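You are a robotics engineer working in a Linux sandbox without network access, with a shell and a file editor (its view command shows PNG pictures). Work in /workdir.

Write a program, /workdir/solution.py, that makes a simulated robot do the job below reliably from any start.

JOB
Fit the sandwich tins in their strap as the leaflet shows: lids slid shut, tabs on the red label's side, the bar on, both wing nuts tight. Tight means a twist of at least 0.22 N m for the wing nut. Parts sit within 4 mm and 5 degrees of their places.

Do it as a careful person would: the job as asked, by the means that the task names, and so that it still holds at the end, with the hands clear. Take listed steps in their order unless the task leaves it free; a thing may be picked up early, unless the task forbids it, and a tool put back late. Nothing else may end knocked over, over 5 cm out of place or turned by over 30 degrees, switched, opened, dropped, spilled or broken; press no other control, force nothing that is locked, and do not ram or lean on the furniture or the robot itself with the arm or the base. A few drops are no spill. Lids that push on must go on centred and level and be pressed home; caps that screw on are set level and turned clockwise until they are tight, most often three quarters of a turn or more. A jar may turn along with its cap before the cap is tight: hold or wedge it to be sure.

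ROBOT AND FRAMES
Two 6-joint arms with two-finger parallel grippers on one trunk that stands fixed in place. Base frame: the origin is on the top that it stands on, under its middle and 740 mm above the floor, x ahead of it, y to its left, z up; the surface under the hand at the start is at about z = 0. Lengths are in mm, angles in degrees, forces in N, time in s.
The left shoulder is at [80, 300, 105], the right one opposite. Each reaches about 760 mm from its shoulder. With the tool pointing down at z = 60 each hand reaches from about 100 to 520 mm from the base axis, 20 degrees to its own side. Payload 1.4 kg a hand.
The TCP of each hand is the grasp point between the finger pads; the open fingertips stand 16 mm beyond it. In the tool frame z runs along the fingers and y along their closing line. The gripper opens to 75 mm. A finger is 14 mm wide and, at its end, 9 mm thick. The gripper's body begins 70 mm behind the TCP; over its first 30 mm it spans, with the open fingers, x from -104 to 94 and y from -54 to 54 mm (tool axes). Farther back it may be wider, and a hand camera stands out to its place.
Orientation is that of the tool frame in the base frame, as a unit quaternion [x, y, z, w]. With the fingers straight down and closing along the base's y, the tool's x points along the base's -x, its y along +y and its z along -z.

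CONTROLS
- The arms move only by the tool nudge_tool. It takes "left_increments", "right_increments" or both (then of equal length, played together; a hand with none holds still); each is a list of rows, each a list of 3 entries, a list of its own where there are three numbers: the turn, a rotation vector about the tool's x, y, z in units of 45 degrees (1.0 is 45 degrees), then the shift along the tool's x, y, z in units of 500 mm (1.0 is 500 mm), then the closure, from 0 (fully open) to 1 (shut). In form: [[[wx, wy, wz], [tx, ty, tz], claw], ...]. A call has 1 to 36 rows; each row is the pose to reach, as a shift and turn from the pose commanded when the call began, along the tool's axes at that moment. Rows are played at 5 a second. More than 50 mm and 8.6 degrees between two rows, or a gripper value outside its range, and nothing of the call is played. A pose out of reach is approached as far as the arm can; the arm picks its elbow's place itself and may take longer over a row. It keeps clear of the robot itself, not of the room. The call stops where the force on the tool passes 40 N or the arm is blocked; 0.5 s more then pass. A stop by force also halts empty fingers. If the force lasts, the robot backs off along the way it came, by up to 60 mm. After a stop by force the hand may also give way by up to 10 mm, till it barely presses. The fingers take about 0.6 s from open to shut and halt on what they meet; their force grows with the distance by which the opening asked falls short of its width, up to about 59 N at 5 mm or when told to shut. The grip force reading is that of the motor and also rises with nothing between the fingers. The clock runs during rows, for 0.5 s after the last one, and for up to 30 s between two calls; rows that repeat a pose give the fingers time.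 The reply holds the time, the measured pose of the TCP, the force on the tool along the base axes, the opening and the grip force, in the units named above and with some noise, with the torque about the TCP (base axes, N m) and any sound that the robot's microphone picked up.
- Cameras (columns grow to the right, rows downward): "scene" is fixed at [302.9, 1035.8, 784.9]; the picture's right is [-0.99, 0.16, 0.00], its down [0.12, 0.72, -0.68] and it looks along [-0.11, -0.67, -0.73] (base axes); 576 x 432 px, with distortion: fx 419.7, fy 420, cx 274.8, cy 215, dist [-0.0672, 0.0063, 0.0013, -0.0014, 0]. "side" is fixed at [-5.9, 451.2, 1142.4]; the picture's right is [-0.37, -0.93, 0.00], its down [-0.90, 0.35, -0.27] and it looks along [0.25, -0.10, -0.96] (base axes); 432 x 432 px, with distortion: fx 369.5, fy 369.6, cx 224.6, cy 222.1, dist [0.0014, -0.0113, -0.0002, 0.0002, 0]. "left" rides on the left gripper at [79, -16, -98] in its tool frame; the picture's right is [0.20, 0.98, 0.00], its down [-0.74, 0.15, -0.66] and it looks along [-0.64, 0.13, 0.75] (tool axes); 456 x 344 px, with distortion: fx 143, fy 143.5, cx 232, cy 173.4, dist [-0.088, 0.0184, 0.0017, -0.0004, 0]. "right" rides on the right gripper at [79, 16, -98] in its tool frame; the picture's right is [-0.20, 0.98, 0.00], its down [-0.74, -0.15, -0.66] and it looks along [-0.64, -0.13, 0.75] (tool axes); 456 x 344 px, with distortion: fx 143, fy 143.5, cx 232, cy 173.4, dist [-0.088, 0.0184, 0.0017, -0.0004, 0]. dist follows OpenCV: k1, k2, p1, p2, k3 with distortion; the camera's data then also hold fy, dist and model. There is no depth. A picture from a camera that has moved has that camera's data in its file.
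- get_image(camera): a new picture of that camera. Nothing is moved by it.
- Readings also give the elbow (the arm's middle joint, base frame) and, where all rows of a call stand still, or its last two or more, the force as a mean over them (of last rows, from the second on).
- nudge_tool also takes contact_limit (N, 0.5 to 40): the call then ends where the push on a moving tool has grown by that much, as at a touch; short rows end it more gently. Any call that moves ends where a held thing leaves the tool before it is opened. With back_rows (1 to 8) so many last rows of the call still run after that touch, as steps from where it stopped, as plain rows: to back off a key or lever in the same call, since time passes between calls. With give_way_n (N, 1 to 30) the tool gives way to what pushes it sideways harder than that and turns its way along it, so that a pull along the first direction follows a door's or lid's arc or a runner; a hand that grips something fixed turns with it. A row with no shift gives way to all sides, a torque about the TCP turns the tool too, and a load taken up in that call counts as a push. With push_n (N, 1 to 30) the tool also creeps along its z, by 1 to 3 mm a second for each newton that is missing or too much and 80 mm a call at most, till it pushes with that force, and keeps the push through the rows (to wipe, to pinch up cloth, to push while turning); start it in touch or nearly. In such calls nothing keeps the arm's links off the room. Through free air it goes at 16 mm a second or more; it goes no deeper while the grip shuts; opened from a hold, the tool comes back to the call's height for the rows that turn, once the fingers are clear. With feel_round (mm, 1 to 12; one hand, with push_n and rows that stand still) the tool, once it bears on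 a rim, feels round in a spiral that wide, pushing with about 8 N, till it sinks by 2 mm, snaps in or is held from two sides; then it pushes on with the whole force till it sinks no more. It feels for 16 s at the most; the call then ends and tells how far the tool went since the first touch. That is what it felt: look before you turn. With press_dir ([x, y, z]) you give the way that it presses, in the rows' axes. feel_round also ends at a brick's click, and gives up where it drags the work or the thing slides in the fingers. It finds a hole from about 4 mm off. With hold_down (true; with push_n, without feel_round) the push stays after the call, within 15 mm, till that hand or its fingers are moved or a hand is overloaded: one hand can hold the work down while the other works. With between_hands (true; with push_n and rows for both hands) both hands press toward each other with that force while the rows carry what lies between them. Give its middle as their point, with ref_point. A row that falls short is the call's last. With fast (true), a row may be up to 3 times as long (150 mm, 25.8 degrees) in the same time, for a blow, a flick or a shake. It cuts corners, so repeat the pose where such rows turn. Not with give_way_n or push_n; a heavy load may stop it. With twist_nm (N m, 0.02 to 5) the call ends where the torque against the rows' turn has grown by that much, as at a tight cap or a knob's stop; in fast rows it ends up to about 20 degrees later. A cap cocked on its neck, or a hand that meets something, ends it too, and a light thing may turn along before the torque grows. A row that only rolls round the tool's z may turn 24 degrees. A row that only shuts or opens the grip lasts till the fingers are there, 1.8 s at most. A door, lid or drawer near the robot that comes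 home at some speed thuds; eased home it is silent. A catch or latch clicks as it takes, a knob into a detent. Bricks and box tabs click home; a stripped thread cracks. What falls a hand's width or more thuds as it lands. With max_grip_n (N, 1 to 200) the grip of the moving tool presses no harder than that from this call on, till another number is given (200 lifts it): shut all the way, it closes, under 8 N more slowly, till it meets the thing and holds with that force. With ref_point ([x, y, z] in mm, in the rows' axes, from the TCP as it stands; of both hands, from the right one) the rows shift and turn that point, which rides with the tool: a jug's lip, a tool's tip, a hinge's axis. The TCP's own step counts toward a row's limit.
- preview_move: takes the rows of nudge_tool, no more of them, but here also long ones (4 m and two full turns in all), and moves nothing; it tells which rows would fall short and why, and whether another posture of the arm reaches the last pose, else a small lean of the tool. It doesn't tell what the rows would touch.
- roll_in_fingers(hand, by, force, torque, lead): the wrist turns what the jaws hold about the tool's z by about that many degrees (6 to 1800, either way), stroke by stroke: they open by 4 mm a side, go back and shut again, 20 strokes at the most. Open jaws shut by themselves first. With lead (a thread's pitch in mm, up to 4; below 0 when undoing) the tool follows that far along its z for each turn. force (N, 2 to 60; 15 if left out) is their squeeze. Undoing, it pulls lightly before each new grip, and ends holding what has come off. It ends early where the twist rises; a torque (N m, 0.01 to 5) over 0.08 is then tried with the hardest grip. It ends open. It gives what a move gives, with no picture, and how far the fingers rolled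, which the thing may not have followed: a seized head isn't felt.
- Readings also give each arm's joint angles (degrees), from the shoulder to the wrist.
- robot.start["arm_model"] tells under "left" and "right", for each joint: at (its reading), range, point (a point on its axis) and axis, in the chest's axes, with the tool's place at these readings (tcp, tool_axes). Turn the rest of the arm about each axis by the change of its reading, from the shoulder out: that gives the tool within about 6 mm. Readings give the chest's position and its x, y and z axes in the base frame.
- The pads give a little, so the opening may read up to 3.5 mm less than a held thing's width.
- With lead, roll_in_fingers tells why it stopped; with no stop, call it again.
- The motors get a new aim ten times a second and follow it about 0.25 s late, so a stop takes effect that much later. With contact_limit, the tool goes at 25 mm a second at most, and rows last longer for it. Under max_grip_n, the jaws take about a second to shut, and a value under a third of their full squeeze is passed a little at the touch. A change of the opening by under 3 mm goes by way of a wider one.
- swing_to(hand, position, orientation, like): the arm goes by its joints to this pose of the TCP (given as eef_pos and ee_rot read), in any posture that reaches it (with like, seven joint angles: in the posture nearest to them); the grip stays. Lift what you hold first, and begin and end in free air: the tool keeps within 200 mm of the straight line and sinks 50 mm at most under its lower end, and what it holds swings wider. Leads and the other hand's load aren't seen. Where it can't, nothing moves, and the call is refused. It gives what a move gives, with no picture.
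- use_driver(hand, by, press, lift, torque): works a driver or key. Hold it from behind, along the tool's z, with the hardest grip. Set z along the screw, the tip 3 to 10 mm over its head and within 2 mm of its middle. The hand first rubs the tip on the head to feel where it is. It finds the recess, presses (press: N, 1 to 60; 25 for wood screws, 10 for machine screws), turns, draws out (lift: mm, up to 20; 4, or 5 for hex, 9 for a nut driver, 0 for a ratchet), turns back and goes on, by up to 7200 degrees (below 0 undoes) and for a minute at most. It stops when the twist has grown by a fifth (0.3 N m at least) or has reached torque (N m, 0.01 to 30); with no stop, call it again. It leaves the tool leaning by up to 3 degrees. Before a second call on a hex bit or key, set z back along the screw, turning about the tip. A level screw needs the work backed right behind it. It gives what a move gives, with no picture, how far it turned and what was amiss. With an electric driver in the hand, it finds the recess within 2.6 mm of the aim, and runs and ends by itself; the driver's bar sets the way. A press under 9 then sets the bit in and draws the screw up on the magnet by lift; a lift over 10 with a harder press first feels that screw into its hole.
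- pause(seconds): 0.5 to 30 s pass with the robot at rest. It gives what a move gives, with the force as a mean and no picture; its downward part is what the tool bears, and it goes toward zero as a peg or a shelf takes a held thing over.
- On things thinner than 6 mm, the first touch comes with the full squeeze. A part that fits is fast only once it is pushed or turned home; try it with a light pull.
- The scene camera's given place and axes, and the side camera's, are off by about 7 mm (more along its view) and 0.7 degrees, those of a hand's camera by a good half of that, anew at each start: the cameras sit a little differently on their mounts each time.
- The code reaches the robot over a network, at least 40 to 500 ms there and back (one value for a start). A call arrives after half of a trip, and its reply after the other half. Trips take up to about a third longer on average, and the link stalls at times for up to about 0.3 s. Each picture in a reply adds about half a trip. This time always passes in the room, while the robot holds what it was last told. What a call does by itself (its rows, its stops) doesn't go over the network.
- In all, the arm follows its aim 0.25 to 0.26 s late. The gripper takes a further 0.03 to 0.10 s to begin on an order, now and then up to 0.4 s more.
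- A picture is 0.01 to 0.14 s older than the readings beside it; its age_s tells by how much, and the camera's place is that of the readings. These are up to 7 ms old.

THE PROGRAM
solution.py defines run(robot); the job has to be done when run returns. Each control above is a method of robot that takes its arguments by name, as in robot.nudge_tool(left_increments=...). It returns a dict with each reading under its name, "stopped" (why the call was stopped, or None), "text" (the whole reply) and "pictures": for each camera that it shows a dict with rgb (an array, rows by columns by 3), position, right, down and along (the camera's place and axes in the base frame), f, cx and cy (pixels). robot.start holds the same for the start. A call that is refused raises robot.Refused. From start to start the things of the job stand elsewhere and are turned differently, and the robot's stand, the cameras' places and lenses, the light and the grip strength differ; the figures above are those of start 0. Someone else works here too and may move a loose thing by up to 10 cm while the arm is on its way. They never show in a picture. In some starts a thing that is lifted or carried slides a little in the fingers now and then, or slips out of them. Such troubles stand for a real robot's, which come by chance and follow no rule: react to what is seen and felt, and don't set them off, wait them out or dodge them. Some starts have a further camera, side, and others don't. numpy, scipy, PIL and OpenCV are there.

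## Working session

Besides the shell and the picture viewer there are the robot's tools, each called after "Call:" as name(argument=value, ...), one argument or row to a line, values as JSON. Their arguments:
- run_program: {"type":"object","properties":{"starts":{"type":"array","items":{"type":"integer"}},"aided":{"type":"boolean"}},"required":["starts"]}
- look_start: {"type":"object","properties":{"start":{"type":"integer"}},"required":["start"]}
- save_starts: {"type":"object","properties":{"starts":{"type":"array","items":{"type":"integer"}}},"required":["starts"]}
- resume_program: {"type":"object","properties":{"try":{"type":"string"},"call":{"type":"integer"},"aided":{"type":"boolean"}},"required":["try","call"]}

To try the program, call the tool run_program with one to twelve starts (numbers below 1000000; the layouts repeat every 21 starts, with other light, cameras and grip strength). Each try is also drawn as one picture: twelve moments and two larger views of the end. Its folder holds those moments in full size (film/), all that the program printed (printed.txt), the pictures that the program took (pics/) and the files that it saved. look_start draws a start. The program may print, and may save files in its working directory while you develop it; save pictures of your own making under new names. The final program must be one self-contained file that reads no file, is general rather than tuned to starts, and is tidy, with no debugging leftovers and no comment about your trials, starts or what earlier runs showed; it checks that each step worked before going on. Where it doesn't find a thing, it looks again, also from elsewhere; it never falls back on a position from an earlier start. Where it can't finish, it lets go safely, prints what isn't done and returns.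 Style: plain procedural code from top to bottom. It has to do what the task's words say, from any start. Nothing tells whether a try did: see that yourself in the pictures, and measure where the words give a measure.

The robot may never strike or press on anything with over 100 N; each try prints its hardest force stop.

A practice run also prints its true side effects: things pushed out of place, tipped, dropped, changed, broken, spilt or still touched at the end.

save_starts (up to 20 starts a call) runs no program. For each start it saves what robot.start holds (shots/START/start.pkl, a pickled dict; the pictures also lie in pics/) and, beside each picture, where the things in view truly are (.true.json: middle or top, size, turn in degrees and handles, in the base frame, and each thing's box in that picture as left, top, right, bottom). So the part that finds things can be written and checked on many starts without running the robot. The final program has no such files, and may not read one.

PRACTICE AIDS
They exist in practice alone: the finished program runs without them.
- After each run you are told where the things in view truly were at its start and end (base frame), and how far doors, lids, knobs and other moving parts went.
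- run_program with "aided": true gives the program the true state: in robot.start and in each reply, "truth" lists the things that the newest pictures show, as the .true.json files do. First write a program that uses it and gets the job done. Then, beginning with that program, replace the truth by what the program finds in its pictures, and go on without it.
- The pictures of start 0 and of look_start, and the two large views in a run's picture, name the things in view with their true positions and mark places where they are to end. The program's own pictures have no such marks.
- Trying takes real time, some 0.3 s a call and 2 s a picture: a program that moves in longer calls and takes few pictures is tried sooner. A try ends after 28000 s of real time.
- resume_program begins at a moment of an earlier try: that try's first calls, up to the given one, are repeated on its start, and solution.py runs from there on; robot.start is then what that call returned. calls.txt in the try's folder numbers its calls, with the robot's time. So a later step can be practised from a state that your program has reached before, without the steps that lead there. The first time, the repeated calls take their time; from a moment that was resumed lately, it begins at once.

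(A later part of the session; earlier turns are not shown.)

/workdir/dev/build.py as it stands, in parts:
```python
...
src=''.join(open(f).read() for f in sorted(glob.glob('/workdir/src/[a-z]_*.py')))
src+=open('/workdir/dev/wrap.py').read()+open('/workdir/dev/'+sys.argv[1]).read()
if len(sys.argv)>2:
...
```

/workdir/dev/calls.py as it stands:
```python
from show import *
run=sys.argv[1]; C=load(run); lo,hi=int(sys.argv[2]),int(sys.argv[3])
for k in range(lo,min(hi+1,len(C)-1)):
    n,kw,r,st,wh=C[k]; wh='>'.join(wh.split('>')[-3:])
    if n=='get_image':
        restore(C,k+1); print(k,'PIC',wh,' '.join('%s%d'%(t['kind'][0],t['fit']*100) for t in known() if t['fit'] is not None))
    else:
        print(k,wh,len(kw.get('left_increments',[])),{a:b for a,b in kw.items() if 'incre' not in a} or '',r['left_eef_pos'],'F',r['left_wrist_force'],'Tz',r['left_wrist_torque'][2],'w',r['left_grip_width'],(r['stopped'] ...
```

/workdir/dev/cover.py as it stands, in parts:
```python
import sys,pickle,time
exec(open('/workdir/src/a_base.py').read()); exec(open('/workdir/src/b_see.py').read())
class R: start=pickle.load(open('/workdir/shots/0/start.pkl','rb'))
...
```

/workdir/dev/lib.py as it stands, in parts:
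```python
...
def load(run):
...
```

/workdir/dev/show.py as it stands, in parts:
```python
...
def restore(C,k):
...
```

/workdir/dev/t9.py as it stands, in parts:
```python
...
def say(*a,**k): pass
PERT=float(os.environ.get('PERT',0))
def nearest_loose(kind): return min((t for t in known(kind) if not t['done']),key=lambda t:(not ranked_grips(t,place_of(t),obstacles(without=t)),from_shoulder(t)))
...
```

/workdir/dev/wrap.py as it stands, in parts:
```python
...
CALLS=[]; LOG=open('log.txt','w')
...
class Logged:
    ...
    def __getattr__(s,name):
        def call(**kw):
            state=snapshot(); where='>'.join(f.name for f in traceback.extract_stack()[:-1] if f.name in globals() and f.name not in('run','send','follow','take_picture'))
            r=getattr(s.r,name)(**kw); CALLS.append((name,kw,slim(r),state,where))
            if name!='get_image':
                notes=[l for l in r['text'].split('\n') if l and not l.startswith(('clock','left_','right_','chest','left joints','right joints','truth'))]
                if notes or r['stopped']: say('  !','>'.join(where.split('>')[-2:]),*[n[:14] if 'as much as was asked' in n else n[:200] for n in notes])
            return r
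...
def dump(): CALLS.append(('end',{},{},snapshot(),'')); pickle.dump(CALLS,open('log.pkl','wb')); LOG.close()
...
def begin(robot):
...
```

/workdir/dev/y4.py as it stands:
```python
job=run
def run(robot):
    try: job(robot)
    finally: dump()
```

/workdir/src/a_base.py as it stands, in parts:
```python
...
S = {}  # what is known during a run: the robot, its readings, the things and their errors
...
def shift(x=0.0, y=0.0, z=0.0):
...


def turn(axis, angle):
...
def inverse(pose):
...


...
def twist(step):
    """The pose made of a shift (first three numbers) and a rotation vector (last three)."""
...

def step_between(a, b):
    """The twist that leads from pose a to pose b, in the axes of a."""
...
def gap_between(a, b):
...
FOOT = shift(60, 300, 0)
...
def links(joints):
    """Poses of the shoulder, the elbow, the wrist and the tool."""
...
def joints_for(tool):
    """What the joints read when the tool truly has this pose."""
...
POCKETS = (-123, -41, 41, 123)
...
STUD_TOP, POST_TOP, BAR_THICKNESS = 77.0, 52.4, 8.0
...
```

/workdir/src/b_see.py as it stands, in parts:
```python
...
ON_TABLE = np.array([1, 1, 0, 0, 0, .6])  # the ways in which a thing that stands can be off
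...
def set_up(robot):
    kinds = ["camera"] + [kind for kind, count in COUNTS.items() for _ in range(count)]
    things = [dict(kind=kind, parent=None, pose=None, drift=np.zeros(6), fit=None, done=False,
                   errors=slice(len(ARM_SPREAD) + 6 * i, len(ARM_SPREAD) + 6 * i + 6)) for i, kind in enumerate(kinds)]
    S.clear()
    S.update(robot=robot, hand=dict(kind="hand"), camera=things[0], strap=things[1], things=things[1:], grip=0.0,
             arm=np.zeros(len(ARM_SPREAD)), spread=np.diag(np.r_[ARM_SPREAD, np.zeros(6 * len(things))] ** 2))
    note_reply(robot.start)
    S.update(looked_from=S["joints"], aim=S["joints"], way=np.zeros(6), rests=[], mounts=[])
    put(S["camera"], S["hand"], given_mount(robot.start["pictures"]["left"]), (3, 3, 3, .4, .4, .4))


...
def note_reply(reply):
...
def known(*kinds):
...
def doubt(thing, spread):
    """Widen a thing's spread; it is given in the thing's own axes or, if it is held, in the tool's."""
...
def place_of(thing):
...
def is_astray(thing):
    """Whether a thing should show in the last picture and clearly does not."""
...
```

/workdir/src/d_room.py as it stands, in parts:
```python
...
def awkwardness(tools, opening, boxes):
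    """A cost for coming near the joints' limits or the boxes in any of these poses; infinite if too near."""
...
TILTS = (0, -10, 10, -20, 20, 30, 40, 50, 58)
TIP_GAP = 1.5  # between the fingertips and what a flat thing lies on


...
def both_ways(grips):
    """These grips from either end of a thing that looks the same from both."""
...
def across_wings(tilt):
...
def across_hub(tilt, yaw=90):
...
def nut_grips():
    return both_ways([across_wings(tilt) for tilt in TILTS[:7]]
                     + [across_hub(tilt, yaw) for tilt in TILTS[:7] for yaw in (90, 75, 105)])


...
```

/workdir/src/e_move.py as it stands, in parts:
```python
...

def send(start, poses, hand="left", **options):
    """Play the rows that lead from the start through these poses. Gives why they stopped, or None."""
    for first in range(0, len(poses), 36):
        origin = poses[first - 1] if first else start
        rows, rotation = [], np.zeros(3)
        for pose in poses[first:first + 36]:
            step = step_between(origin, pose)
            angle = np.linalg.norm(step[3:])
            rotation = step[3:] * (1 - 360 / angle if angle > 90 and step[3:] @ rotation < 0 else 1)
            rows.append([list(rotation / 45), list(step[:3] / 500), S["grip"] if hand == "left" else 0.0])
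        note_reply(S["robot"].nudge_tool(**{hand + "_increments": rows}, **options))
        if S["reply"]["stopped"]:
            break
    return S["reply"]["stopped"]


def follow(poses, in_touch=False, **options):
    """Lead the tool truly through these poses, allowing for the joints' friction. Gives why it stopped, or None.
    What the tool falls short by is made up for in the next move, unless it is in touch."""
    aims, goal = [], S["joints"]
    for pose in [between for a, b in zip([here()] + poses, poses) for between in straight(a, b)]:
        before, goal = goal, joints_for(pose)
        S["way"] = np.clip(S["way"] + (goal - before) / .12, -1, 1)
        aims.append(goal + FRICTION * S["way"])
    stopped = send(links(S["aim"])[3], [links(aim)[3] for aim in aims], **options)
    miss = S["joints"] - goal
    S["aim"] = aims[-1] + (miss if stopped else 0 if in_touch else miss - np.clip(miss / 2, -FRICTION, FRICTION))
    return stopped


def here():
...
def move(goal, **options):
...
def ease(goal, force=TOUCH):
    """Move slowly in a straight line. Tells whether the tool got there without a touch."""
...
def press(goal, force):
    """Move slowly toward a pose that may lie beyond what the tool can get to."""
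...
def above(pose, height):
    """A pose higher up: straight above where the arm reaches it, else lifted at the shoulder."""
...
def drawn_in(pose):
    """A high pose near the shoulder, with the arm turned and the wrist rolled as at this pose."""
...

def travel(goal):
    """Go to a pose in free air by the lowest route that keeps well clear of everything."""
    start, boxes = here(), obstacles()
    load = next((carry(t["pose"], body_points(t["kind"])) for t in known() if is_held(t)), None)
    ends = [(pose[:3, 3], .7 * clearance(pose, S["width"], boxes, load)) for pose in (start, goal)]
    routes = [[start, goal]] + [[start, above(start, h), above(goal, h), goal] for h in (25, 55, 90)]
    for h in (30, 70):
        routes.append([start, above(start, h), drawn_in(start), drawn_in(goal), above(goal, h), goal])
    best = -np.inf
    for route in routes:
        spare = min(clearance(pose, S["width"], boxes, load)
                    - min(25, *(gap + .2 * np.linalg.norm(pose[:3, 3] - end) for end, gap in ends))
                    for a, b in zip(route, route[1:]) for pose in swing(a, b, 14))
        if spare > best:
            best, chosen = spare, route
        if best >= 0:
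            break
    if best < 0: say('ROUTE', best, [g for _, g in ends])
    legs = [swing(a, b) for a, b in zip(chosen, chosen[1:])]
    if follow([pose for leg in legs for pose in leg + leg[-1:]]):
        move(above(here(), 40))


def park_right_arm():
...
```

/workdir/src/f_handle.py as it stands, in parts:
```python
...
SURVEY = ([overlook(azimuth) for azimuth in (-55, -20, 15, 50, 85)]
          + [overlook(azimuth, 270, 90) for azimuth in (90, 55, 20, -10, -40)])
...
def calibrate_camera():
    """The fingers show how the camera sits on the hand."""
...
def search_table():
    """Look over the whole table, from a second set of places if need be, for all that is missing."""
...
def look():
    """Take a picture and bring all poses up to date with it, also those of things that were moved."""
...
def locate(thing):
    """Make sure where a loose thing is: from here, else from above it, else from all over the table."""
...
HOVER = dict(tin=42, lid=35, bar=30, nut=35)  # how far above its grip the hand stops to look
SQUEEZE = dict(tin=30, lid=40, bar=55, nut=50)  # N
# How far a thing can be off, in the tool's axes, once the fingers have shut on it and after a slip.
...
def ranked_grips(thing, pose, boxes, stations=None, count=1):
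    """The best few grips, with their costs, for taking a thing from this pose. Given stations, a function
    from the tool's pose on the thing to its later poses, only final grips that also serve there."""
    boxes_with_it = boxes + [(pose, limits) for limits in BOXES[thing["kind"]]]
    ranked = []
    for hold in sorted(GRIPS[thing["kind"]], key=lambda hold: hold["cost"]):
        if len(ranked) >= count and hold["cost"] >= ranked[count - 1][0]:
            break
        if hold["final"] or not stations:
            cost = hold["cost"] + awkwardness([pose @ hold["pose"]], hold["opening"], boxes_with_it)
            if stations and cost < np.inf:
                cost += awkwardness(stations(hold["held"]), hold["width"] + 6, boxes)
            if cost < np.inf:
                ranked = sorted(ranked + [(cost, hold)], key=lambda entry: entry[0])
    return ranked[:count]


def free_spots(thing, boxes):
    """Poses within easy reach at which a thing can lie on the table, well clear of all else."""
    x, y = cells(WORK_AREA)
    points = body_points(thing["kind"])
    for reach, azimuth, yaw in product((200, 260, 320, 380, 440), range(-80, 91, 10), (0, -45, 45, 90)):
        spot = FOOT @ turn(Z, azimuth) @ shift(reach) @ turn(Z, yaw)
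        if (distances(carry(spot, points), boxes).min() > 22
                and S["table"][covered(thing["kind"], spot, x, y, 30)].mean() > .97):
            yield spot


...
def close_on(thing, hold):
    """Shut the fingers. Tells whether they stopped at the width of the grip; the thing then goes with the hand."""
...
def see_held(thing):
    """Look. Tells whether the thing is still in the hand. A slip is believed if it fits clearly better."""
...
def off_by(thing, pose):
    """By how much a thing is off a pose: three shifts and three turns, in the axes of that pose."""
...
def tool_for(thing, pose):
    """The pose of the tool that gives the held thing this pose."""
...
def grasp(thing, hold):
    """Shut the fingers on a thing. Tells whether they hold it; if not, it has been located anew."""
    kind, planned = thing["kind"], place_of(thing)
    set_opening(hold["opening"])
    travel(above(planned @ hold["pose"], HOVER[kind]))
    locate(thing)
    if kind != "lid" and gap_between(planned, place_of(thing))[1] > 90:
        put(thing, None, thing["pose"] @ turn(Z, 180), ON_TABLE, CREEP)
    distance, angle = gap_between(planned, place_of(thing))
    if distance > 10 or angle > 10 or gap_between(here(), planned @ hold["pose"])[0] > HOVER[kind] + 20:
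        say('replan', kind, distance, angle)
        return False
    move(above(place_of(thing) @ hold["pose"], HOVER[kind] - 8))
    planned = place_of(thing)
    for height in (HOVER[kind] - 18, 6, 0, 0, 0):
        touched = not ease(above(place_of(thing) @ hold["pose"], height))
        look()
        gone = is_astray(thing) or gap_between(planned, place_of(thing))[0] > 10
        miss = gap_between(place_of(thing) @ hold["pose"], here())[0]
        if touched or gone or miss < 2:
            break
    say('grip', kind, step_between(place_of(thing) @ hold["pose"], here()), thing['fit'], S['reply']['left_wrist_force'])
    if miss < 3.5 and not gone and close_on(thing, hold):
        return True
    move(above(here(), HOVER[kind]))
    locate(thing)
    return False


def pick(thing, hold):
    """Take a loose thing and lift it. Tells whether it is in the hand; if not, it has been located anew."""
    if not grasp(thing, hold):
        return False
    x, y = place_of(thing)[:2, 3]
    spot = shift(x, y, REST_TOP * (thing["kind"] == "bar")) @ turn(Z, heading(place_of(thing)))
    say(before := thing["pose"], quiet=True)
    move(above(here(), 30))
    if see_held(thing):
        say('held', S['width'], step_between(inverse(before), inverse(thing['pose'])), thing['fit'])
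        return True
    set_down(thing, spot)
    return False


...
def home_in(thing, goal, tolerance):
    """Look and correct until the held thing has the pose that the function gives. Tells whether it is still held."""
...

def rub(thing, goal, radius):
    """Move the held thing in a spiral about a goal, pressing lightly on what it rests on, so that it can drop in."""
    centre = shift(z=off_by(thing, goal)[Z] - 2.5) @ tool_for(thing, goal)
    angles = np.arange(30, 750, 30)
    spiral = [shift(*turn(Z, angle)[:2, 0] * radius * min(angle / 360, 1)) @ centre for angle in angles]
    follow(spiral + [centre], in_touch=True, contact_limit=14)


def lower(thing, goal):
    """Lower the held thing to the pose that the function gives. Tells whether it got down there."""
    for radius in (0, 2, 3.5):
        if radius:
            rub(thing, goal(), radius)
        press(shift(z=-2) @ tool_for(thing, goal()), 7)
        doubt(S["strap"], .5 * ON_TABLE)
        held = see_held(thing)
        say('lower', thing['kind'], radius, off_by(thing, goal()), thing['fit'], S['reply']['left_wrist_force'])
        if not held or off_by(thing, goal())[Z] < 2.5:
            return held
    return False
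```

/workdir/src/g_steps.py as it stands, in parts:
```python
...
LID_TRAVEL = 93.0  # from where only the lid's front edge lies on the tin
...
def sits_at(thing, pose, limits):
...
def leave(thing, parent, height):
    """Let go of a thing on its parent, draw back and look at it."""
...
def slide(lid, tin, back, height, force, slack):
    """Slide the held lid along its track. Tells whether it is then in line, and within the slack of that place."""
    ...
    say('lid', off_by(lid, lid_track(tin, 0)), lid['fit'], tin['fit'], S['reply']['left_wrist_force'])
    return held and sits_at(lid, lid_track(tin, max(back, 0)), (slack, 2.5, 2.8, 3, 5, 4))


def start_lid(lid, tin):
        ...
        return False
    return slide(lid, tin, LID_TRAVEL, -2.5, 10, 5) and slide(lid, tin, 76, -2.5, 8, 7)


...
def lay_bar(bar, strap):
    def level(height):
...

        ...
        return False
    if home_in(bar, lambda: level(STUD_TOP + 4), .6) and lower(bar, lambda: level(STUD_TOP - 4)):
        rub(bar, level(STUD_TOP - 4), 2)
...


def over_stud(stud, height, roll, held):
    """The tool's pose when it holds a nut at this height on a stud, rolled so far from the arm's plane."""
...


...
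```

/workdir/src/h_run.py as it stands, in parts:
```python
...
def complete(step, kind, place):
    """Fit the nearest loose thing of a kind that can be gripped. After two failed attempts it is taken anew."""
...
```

```bash
cd /workdir && python - <<'EOF'
def sub(f,a,b):
    f='src/'+f; s=open(f).read(); assert s.count(a)==1,(f,a,s.count(a)); open(f,'w').write(s.replace(a,b))
def cut(f,a,b,new):
    f='src/'+f; s=open(f).read(); i=s.index(a); j=s.index(b,i) if b else len(s); open(f,'w').write(s[:i]+new+s[j:])
# rows
cut('e_move.py','def send(','def follow','''def rows_from(origin, poses, grip):
    rows, rotation = [], np.zeros(3)
    for pose in poses:
        step = step_between(origin, pose)
        angle = np.linalg.norm(step[3:])
        rotation = step[3:] * (1 - 360 / angle if angle > 90 and step[3:] @ rotation < 0 else 1)
        rows.append([list(rotation / 45), list(step[:3] / 500), grip])
    return rows


def send(start, poses, hand="left", **options):
    """Play the rows that lead from the start through these poses. Gives why they stopped, or None."""
    for first in range(0, len(poses), 36):
        rows = rows_from(poses[first - 1] if first else start, poses[first:first + 36], S["grip"] * (hand == "left"))
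        note_reply(S["robot"].nudge_tool(**{hand + "_increments": rows}, **options))
        if S["reply"]["stopped"]:
            break
    return S["reply"]["stopped"]


''')
sub('e_move.py','''def travel(goal):''','''def meets_robot(tool):
    """Whether the robot, which keeps clear of itself, would stop short of a pose close to it."""
    if min(np.linalg.norm(tool[:2, 3] - FOOT[:2, 3]), np.linalg.norm(tool[:2, 3])) > 225:
        return False
    poses = [links(joints_for(pose))[3] for pose in (drawn_in(tool), above(tool, 35), tool)]
    text = S["robot"].preview_move(left_increments=rows_from(links(S["aim"])[3], poses, S["grip"]))["text"]
    say('preview', text[:100])
    return "would meet" in text


def travel(goal):''')
sub('d_room.py','''TIP_GAP = 1.5  # between the fingertips and what a flat thing lies on
''','')
s=open('src/d_room.py').read().replace('TIP_GAP','0'); open('src/d_room.py','w').write(s)
sub('d_room.py','''    return both_ways([across_wings(tilt) for tilt in TILTS[:7]]
                     + [across_hub(tilt, yaw) for tilt in TILTS[:7] for yaw in (90, 75, 105)])''','''    tilts = TILTS[:7] + (-30, -36, 45)
    return both_ways([across_wings(tilt) for tilt in tilts]
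                     + [across_hub(tilt, yaw) for tilt in tilts for yaw in (90, 75, 105, 60, 120)])''')
sub('f_handle.py','SQUEEZE = dict(tin=30, lid=40, bar=55, nut=50)','SQUEEZE = dict(tin=40, lid=55, bar=55, nut=50)')
sub('f_handle.py','''            cost = hold["cost"] + awkwardness([pose @ hold["pose"]], hold["opening"], boxes_with_it)
''','''            cost = hold["cost"] + 15 * sum(hold is failed for failed in thing["failed"])
            cost += awkwardness([pose @ hold["pose"]], hold["opening"], boxes_with_it)
''')
sub('f_handle.py','''            if cost < np.inf:
                ranked =''','''            if cost < np.inf and not meets_robot(pose @ hold["pose"]):
                ranked =''')
sub('f_handle.py','product((200, 260, 320, 380, 440),','product((250, 300, 350, 400, 440),')
sub('b_see.py','fit=None, done=False,','fit=None, done=False, failed=[],')
cut('f_handle.py','''    for height in (HOVER[kind] - 18, 6, 0, 0, 0):''','''def pick(''','''    for height in (HOVER[kind] - 18, 6, 0, 0, 0, 0):
        ease(above(place_of(thing) @ hold["pose"], height))
        look()
        gone = is_astray(thing) or gap_between(planned, place_of(thing))[0] > 10
        miss = (here() - place_of(thing) @ hold["pose"])[:3, 3] * (1, 1, 1.5)
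        if gone or np.linalg.norm(miss) < 2.2:
            break
    say('grip', kind, step_between(place_of(thing) @ hold["pose"], here()), thing['fit'], S['reply']['left_wrist_force'])
    if np.linalg.norm(miss) < 4 and not gone and close_on(thing, hold):
        return True
    thing["failed"].append(hold)
    move(above(here(), HOVER[kind]))
    locate(thing)
    return False


''')
cut('f_handle.py','def rub(',None,'''def lower(thing, goal):
    """Press the held thing down to the pose that the function gives. Tells whether it got down there."""
    press(shift(z=-2) @ tool_for(thing, goal()), 7)
    doubt(S["strap"], .5 * ON_TABLE)
    held = see_held(thing)
    say('lower', thing['kind'], off_by(thing, goal()), thing['fit'], S['reply']['left_wrist_force'])
    return held and off_by(thing, goal())[Z] < 2.5


def rub(thing, goal, radius):
    """Move the held thing in a spiral about a goal, pressing lightly on what it rests on, so that it can drop in."""
    centre = shift(z=off_by(thing, goal)[Z] - 2) @ tool_for(thing, goal)
    angles = np.arange(30, 750, 30)
    spiral = [shift(*turn(Z, angle)[:2, 0] * radius * min(angle / 360, 1)) @ centre for angle in angles]
    follow(spiral + [centre], in_touch=True, contact_limit=14)
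''')
sub('g_steps.py','(slack, 2.5, 2.8, 3, 5, 4)','(slack, 2.5, 4, 3, 7, 4)')
sub('g_steps.py','slide(lid, tin, LID_TRAVEL, -2.5, 10, 5) and slide(lid, tin, 76, -2.5, 8, 7)','slide(lid, tin, LID_TRAVEL, -2.2, 10, 5) and slide(lid, tin, 68, -2.2, 8, 13)')
cut('g_steps.py','''    if home_in(bar, lambda''','''def over_stud''','''    if not home_in(bar, lambda: level(STUD_TOP + 4), .6):
        return False
    for radius in (0, 4, 7):
        if radius:
            rub(bar, level(POST_TOP), radius)
        if lower(bar, lambda: level(POST_TOP)):
            break
    if not sits_at(bar, level(POST_TOP), (4, 7, 2.5, 1.5, 4, 1.5)):
        move(tool_for(bar, level(STUD_TOP + 20)))
        return False
    bar["pose"] = inverse(here()) @ level(POST_TOP)
    leave(bar, strap, POST_TOP)
    return sits_at(bar, level(POST_TOP), (3.5, 4, 2, 1, 3, 1.5))


''')
s=open('dev/wrap.py').read()
s=s.replace("r=getattr(s.r,name)(**kw); CALLS","r=getattr(s.r,name)(**kw)\n            if name=='preview_move': return r\n            CALLS")
open('dev/wrap.py','w').write(s)
s=open('dev/t9.py').read().replace("PERT=float","def meets_robot(t): return False\nimport lib; lib.meets_robot=meets_robot\nPERT=float"); open('dev/t9.py','w').write(s)
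open('dev/y6.py','w').write('''
def job(robot):
    begin(robot)
    try:
        park_right_arm(); travel(SURVEY[0]); calibrate_camera(); search_table()
        S["rests"] = [place_of(bar) for bar in known("bar")]
        for pocket in POCKETS: complete(seat_tin, "tin", pocket)
    except Trouble as e: print(e)
def run(robot):
    try: job(robot)
    finally: dump()
''')
EOF
python dev/build.py y4.py
```

```text
(no output)
```

Call:
run_program(
  starts=[21,22,26,44,46,48,49,51],
)

```text
start 21: the program ran to its end; ended at 213 s after 124 calls; force stops 0; side effects: none; picture: runs/017_start21/film.png
truly, at the start (base frame, mm): tin strap middle [315.0, 256.0, 39.0], turned -84.0 degrees; sandwich tin middle [217.0, 550.0, 24.0], turned -91.0 degrees; sliding lid middle [263.0, 6.0, 13.0], turned -95.0 degrees; sandwich tin middle [259.0, 664.0, 24.0], turned -88.0 degrees; sliding lid middle [259.0, -138.0, 13.0], turned -100.0 degrees; sandwich tin middle [374.0, 536.0, 24.0], turned -79.0 degrees; sliding lid middle [412.0, 3.0, 13.0], turned -88.0 degrees; sandwich tin middle [428.0, 678.0, 24.0], turned -72.0 degrees; sliding lid middle [457.0, -115.0, 13.0], turned -83.0 degrees; locking bar middle [433.0, 278.0, 18.0], turned -90.0 degrees; wing nut middle [171.0, 406.0, 11.0], turned -79.0 degrees; wing nut middle [191.0, 194.0, 11.0], turned -88.0 degrees; bar rest middle [433.0, 278.0, 7.0], turned -90.0 degrees; tin strap leaflet middle [586.0, 267.0, 133.0], turned -87.0 degrees
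truly, at the end (base frame, mm): tin strap middle [315.0, 256.0, 39.0], turned -84.0 degrees; sandwich tin middle [250.0, 498.0, 25.0], turned -104.0 degrees; sliding lid middle [263.0, 6.0, 13.0], turned -95.0 degrees; sandwich tin middle [259.0, 664.0, 24.0], turned -88.0 degrees; sliding lid middle [259.0, -138.0, 13.0], turned -100.0 degrees; sandwich tin middle [374.0, 536.0, 24.0], turned -79.0 degrees; sliding lid middle [412.0, 3.0, 13.0], turned -88.0 degrees; sandwich tin middle [428.0, 678.0, 24.0], turned -72.0 degrees; sliding lid middle [457.0, -115.0, 13.0], turned -83.0 degrees; locking bar middle [433.0, 278.0, 18.0], turned -90.0 degrees; wing nut middle [171.0, 406.0, 11.0], turned -79.0 degrees; wing nut middle [191.0, 194.0, 11.0], turned -88.0 degrees; bar rest middle [433.0, 278.0, 7.0], turned -90.0 degrees; tin strap leaflet middle [586.0, 267.0, 133.0], turned -87.0 degrees
Stopped: could not pick up a tin. Not fitted: tin, tin, tin, tin, lid, lid, lid, lid, bar, nut, nut.

start 22: the program ran to its end; ended at 1201 s after 782 calls; force stops 0; side effects: none; picture: runs/017_start22/film.png
truly, at the start (base frame, mm): tin strap middle [312.0, 268.0, 39.0], turned -90.0 degrees; sandwich tin middle [277.0, 539.0, 24.0], turned -92.0 degrees; sliding lid middle [229.0, 12.0, 13.0], turned -89.0 degrees; sandwich tin middle [176.0, 666.0, 24.0], turned -104.0 degrees; sliding lid middle [248.0, -133.0, 13.0], turned -56.0 degrees; sandwich tin middle [440.0, 543.0, 24.0], turned -81.0 degrees; sliding lid middle [372.0, -5.0, 13.0], turned -83.0 degrees; sandwich tin middle [332.0, 682.0, 24.0], turned -94.0 degrees; sliding lid middle [416.0, -110.0, 13.0], turned -79.0 degrees; locking bar middle [440.0, 276.0,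 18.0], turned -95.0 degrees; wing nut middle [125.0, 403.0, 11.0], turned -87.0 degrees; wing nut middle [161.0, 198.0, 11.0], turned -34.0 degrees; bar rest middle [440.0, 276.0, 7.0], turned -95.0 degrees; tin strap leaflet middle [605.0, 258.0, 133.0], turned -85.0 degrees
truly, at the end (base frame, mm): tin strap middle [311.0, 269.0, 39.0], turned -90.0 degrees; sandwich tin middle [312.0, 147.0, 27.0], turned -90.0 degrees; sliding lid middle [311.0, 147.0, 58.0], turned -90.0 degrees; sandwich tin middle [312.0, 228.0, 27.0], turned 90.0 degrees; sliding lid middle [311.0, 309.0, 58.0], turned -90.0 degrees; sandwich tin middle [312.0, 309.0, 27.0], turned -90.0 degrees; sliding lid middle [312.0, 229.0, 58.0], turned -90.0 degrees; sandwich tin middle [312.0, 392.0, 27.0], turned -90.0 degrees; sliding lid middle [311.0, 392.0, 58.0], turned -90.0 degrees; locking bar middle [311.0, 270.0, 57.0], turned -90.0 degrees; wing nut middle [312.0, 89.0, 72.0], turned -160.0 degrees; wing nut middle [311.0, 449.0, 72.0], turned 91.0 degrees; bar rest middle [440.0, 276.0, 7.0], turned -95.0 degrees; tin strap leaflet middle [605.0, 258.0, 133.0], turned -85.0 degrees

start 26: the program ran to its end; ended at 452 s after 279 calls; force stops 0; side effects: none; picture: runs/017_start26/film.png
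truly, at the start (base frame, mm): tin strap middle [306.0, 274.0, 39.0], turned -87.0 degrees; sandwich tin middle [222.0, 545.0, 24.0], turned -92.0 degrees; sliding lid middle [267.0, 2.0, 13.0], turned -102.0 degrees; sandwich tin middle [146.0, 650.0, 24.0], turned -78.0 degrees; sliding lid middle [268.0, -146.0, 13.0], turned -59.0 degrees; sandwich tin middle [384.0, 530.0, 24.0], turned -92.0 degrees; sliding lid middle [413.0, 10.0, 13.0], turned -91.0 degrees; sandwich tin middle [458.0, 665.0, 24.0], turned -85.0 degrees; sliding lid middle [464.0, -119.0, 13.0], turned -99.0 degrees; locking bar middle [432.0, 292.0, 18.0], turned -87.0 degrees; wing nut middle [112.0, 401.0, 11.0], turned -79.0 degrees; wing nut middle [183.0, 148.0, 11.0], turned -43.0 degrees; bar rest middle [432.0, 292.0, 7.0], turned -87.0 degrees; tin strap leaflet middle [601.0, 288.0, 133.0], turned -83.0 degrees
truly, at the end (base frame, mm): tin strap middle [306.0, 274.0, 39.0], turned -87.0 degrees; sandwich tin middle [313.0, 151.0, 27.0], turned -87.0 degrees; sliding lid middle [277.0, -47.0, 13.0], turned -109.0 degrees; sandwich tin middle [308.0, 232.0, 27.0], turned -87.0 degrees; sliding lid middle [268.0, -146.0, 13.0], turned -59.0 degrees; sandwich tin middle [304.0, 315.0, 27.0], turned -87.0 degrees; sliding lid middle [413.0, 10.0, 13.0], turned -91.0 degrees; sandwich tin middle [300.0, 397.0, 27.0], turned -86.0 degrees; sliding lid middle [464.0, -119.0, 13.0], turned -99.0 degrees; locking bar middle [432.0, 292.0, 18.0], turned -87.0 degrees; wing nut middle [112.0, 401.0, 11.0], turned -79.0 degrees; wing nut middle [183.0, 148.0, 11.0], turned -43.0 degrees; bar rest middle [432.0, 292.0, 7.0], turned -87.0 degrees; tin strap leaflet middle [601.0, 288.0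, 133.0], turned -83.0 degrees
Stopped: could not pick up a lid. Not fitted: lid, lid, lid, lid, bar, nut, nut.

start 44: the program ran to its end; ended at 1175 s after 672 calls; force stops 0; side effects: none; picture: runs/017_start44/film.png
truly, at the start (base frame, mm): tin strap middle [313.0, 270.0, 39.0], turned -90.0 degrees; sandwich tin middle [264.0, 535.0, 24.0], turned -73.0 degrees; sliding lid middle [224.0, -5.0, 13.0], turned -93.0 degrees; sandwich tin middle [160.0, 652.0, 24.0], turned -99.0 degrees; sliding lid middle [172.0, -108.0, 13.0], turned -97.0 degrees; sandwich tin middle [415.0, 523.0, 24.0], turned -91.0 degrees; sliding lid middle [381.0, 4.0, 13.0], turned -95.0 degrees; sandwich tin middle [457.0, 652.0, 24.0], turned -78.0 degrees; sliding lid middle [473.0, -100.0, 13.0], turned -120.0 degrees; locking bar middle [441.0, 275.0, 18.0], turned -95.0 degrees; wing nut middle [136.0, 343.0, 11.0], turned -89.0 degrees; wing nut middle [119.0, 85.0, 11.0], turned -59.0 degrees; bar rest middle [441.0, 275.0, 7.0], turned -95.0 degrees; tin strap leaflet middle [608.0, 264.0, 133.0], turned -91.0 degrees
truly, at the end (base frame, mm): tin strap middle [312.0, 272.0, 39.0], turned -90.0 degrees; sandwich tin middle [313.0, 150.0, 27.0], turned -90.0 degrees; sliding lid middle [312.0, 151.0, 58.0], turned -90.0 degrees; sandwich tin middle [313.0, 232.0, 27.0], turned 90.0 degrees; sliding lid middle [312.0, 232.0, 58.0], turned -90.0 degrees; sandwich tin middle [313.0, 313.0, 27.0], turned -90.0 degrees; sliding lid middle [312.0, 314.0, 58.0], turned -90.0 degrees; sandwich tin middle [313.0, 395.0, 27.0], turned -90.0 degrees; sliding lid middle [312.0, 395.0, 58.0], turned -90.0 degrees; locking bar middle [313.0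, 273.0, 57.0], turned -90.0 degrees; wing nut middle [312.0, 452.0, 72.0], turned 97.0 degrees; bar rest middle [441.0, 275.0, 7.0], turned -95.0 degrees; tin strap leaflet middle [608.0, 264.0, 133.0], turned -91.0 degrees

start 46: the program ran to its end; ended at 1334 s after 670 calls; force stops 0; side effects: none; picture: runs/017_start46/film.png
truly, at the start (base frame, mm): tin strap middle [319.0, 258.0, 39.0], turned -95.0 degrees; sandwich tin middle [270.0, 542.0, 24.0], turned -69.0 degrees; sliding lid middle [232.0, -4.0, 13.0], turned -90.0 degrees; sandwich tin middle [221.0, 665.0, 24.0], turned -109.0 degrees; sliding lid middle [223.0, -113.0, 13.0], turned -105.0 degrees; sandwich tin middle [409.0, 531.0, 24.0], turned -90.0 degrees; sliding lid middle [403.0, 6.0, 13.0], turned -83.0 degrees; sandwich tin middle [363.0, 643.0, 24.0], turned -106.0 degrees; sliding lid middle [354.0, -141.0, 13.0], turned -98.0 degrees; locking bar middle [433.0, 270.0, 18.0], turned -90.0 degrees; wing nut middle [158.0, 415.0, 11.0], turned -77.0 degrees; wing nut middle [145.0, 134.0, 11.0], turned -46.0 degrees; bar rest middle [433.0, 270.0, 7.0], turned -90.0 degrees; tin strap leaflet middle [600.0, 297.0, 133.0], turned -84.0 degrees
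truly, at the end (base frame, mm): tin strap middle [319.0, 258.0, 39.0], turned -95.0 degrees; sandwich tin middle [309.0, 135.0, 27.0], turned -95.0 degrees; sliding lid middle [309.0, 135.0, 58.0], turned -95.0 degrees; sandwich tin middle [317.0, 218.0, 27.0], turned 85.0 degrees; sliding lid middle [316.0, 218.0, 58.0], turned -95.0 degrees; sandwich tin middle [323.0, 298.0, 27.0], turned -95.0 degrees; sliding lid middle [323.0, 297.0, 58.0], turned -95.0 degrees; sandwich tin middle [331.0, 380.0, 27.0], turned 85.0 degrees; sliding lid middle [330.0, 380.0, 58.0], turned -95.0 degrees; locking bar middle [319.0, 258.0, 57.0], turned -95.0 degrees; wing nut middle [304.0, 79.0, 72.0], turned -160.0 degrees; wing nut middle [335.0, 437.0, 72.0], turned -91.0 degrees; bar rest middle [433.0, 270.0, 7.0], turned -90.0 degrees; tin strap leaflet middle [600.0, 297.0, 133.0], turned -84.0 degrees

start 48: the program ran to its end; ended at 1257 s after 827 calls; force stops 0; side effects: none; picture: runs/017_start48/film.png
truly, at the start (base frame, mm): tin strap middle [315.0, 288.0, 39.0], turned -84.0 degrees; sandwich tin middle [285.0, 545.0, 24.0], turned -92.0 degrees; sliding lid middle [189.0, -1.0, 13.0], turned -100.0 degrees; sandwich tin middle [249.0, 657.0, 24.0], turned -70.0 degrees; sliding lid middle [212.0, -123.0, 13.0], turned -82.0 degrees; sandwich tin middle [419.0, 553.0, 24.0], turned -89.0 degrees; sliding lid middle [374.0, -3.0, 13.0], turned -92.0 degrees; sandwich tin middle [384.0, 677.0, 24.0], turned -97.0 degrees; sliding lid middle [443.0, -99.0, 13.0], turned -66.0 degrees; locking bar middle [438.0, 249.0, 18.0], turned -92.0 degrees; wing nut middle [118.0, 455.0, 11.0], turned -129.0 degrees; wing nut middle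 [115.0, 157.0, 11.0], turned -50.0 degrees; bar rest middle [438.0, 249.0, 7.0], turned -92.0 degrees; tin strap leaflet middle [588.0, 339.0, 133.0], turned -92.0 degrees
truly, at the end (base frame, mm): tin strap middle [313.0, 288.0, 39.0], turned -84.0 degrees; sandwich tin middle [327.0, 167.0, 27.0], turned -84.0 degrees; sliding lid middle [326.0, 167.0, 58.0], turned -84.0 degrees; sandwich tin middle [318.0, 248.0, 27.0], turned -84.0 degrees; sliding lid middle [308.0, 328.0, 58.0], turned -84.0 degrees; sandwich tin middle [309.0, 328.0, 27.0], turned -84.0 degrees; sliding lid middle [317.0, 249.0, 58.0], turned -84.0 degrees; sandwich tin middle [300.0, 409.0, 27.0], turned -84.0 degrees; sliding lid middle [299.0, 409.0, 58.0], turned -84.0 degrees; locking bar middle [313.0, 288.0, 57.0], turned -83.0 degrees; wing nut middle [293.0, 467.0, 72.0], turned -86.0 degrees; wing nut middle [333.0, 109.0, 72.0], turned -153.0 degrees; bar rest middle [438.0, 249.0, 7.0], turned -92.0 degrees; tin strap leaflet middle [588.0, 339.0, 133.0], turned -92.0 degrees

start 49: the program ran to its end; ended at 954 s after 583 calls; force stops 0; side effects: none; picture: runs/017_start49/film.png
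truly, at the start (base frame, mm): tin strap middle [308.0, 270.0, 39.0], turned -90.0 degrees; sandwich tin middle [266.0, 551.0, 24.0], turned -97.0 degrees; sliding lid middle [207.0, -4.0, 13.0], turned -82.0 degrees; sandwich tin middle [200.0, 642.0, 24.0], turned -106.0 degrees; sliding lid middle [189.0, -114.0, 13.0], turned -55.0 degrees; sandwich tin middle [437.0, 554.0, 24.0], turned -87.0 degrees; sliding lid middle [358.0, 15.0, 13.0], turned -83.0 degrees; sandwich tin middle [421.0, 682.0, 24.0], turned -97.0 degrees; sliding lid middle [315.0, -117.0, 13.0], turned -91.0 degrees; locking bar middle [427.0, 272.0, 18.0], turned -90.0 degrees; wing nut middle [171.0, 424.0, 11.0], turned -78.0 degrees; wing nut middle [218.0, 167.0, 11.0], turned -33.0 degrees; bar rest middle [427.0, 272.0, 7.0], turned -90.0 degrees; tin strap leaflet middle [588.0, 286.0, 133.0], turned -85.0 degrees
truly, at the end (base frame, mm): tin strap middle [307.0, 270.0, 39.0], turned -90.0 degrees; sandwich tin middle [308.0, 147.0, 27.0], turned -90.0 degrees; sliding lid middle [306.0, 147.0, 58.0], turned -90.0 degrees; sandwich tin middle [308.0, 228.0, 27.0], turned 90.0 degrees; sliding lid middle [307.0, 310.0, 58.0], turned -90.0 degrees; sandwich tin middle [309.0, 310.0, 27.0], turned -90.0 degrees; sliding lid middle [307.0, 228.0, 58.0], turned -90.0 degrees; sandwich tin middle [309.0, 393.0, 27.0], turned 90.0 degrees; sliding lid middle [307.0, 393.0, 58.0], turned -90.0 degrees; locking bar middle [308.0, 271.0, 57.0], turned -90.0 degrees; wing nut middle [306.0, 90.0, 72.0], turned -163.0 degrees; wing nut middle [218.0, 167.0, 11.0], turned -33.0 degrees; bar rest middle [427.0, 272.0, 7.0], turned -90.0 degrees; tin strap leaflet middle [588.0, 286.0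, 133.0], turned -85.0 degrees
Stopped: no way to take hold of a nut. Not fitted: nut.

start 51: the program ran to its end; ended at 318 s after 201 calls; force stops 1, the hardest at 40 N; side effects: none; picture: runs/017_start51/film.png
truly, at the start (base frame, mm): tin strap middle [332.0, 288.0, 39.0], turned -92.0 degrees; sandwich tin middle [243.0, 543.0, 24.0], turned -94.0 degrees; sliding lid middle [186.0, 12.0, 13.0], turned -92.0 degrees; sandwich tin middle [272.0, 678.0, 24.0], turned -86.0 degrees; sliding lid middle [206.0, -123.0, 13.0], turned -91.0 degrees; sandwich tin middle [391.0, 545.0, 24.0], turned -75.0 degrees; sliding lid middle [327.0, 25.0, 13.0], turned -89.0 degrees; sandwich tin middle [471.0, 631.0, 24.0], turned -88.0 degrees; sliding lid middle [371.0, -137.0, 13.0], turned -83.0 degrees; locking bar middle [444.0, 267.0, 18.0], turned -90.0 degrees; wing nut middle [202.0, 334.0, 11.0], turned -90.0 degrees; wing nut middle [203.0, 109.0, 11.0], turned -76.0 degrees; bar rest middle [444.0, 267.0, 7.0], turned -90.0 degrees; tin strap leaflet middle [585.0, 262.0, 133.0], turned -91.0 degrees
truly, at the end (base frame, mm): tin strap middle [332.0, 288.0, 39.0], turned -92.0 degrees; sandwich tin middle [328.0, 164.0, 27.0], turned 88.0 degrees; sliding lid middle [186.0, 12.0, 13.0], turned -92.0 degrees; sandwich tin middle [332.0, 328.0, 27.0], turned -92.0 degrees; sliding lid middle [206.0, -123.0, 13.0], turned -91.0 degrees; sandwich tin middle [330.0, 247.0, 27.0], turned -92.0 degrees; sliding lid middle [327.0, 25.0, 13.0], turned -89.0 degrees; sandwich tin middle [486.0, 609.0, 24.0], turned -79.0 degrees; sliding lid middle [371.0, -137.0, 13.0], turned -83.0 degrees; locking bar middle [444.0, 267.0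, 18.0], turned -90.0 degrees; wing nut middle [202.0, 334.0, 11.0], turned -90.0 degrees; wing nut middle [203.0, 109.0, 11.0], turned -76.0 degrees; bar rest middle [444.0, 267.0, 7.0], turned -90.0 degrees; tin strap leaflet middle [585.0, 262.0, 133.0], turned -91.0 degrees
Stopped: could not pick up a tin. Not fitted: tin, lid, lid, lid, lid, bar, nut, nut.
```

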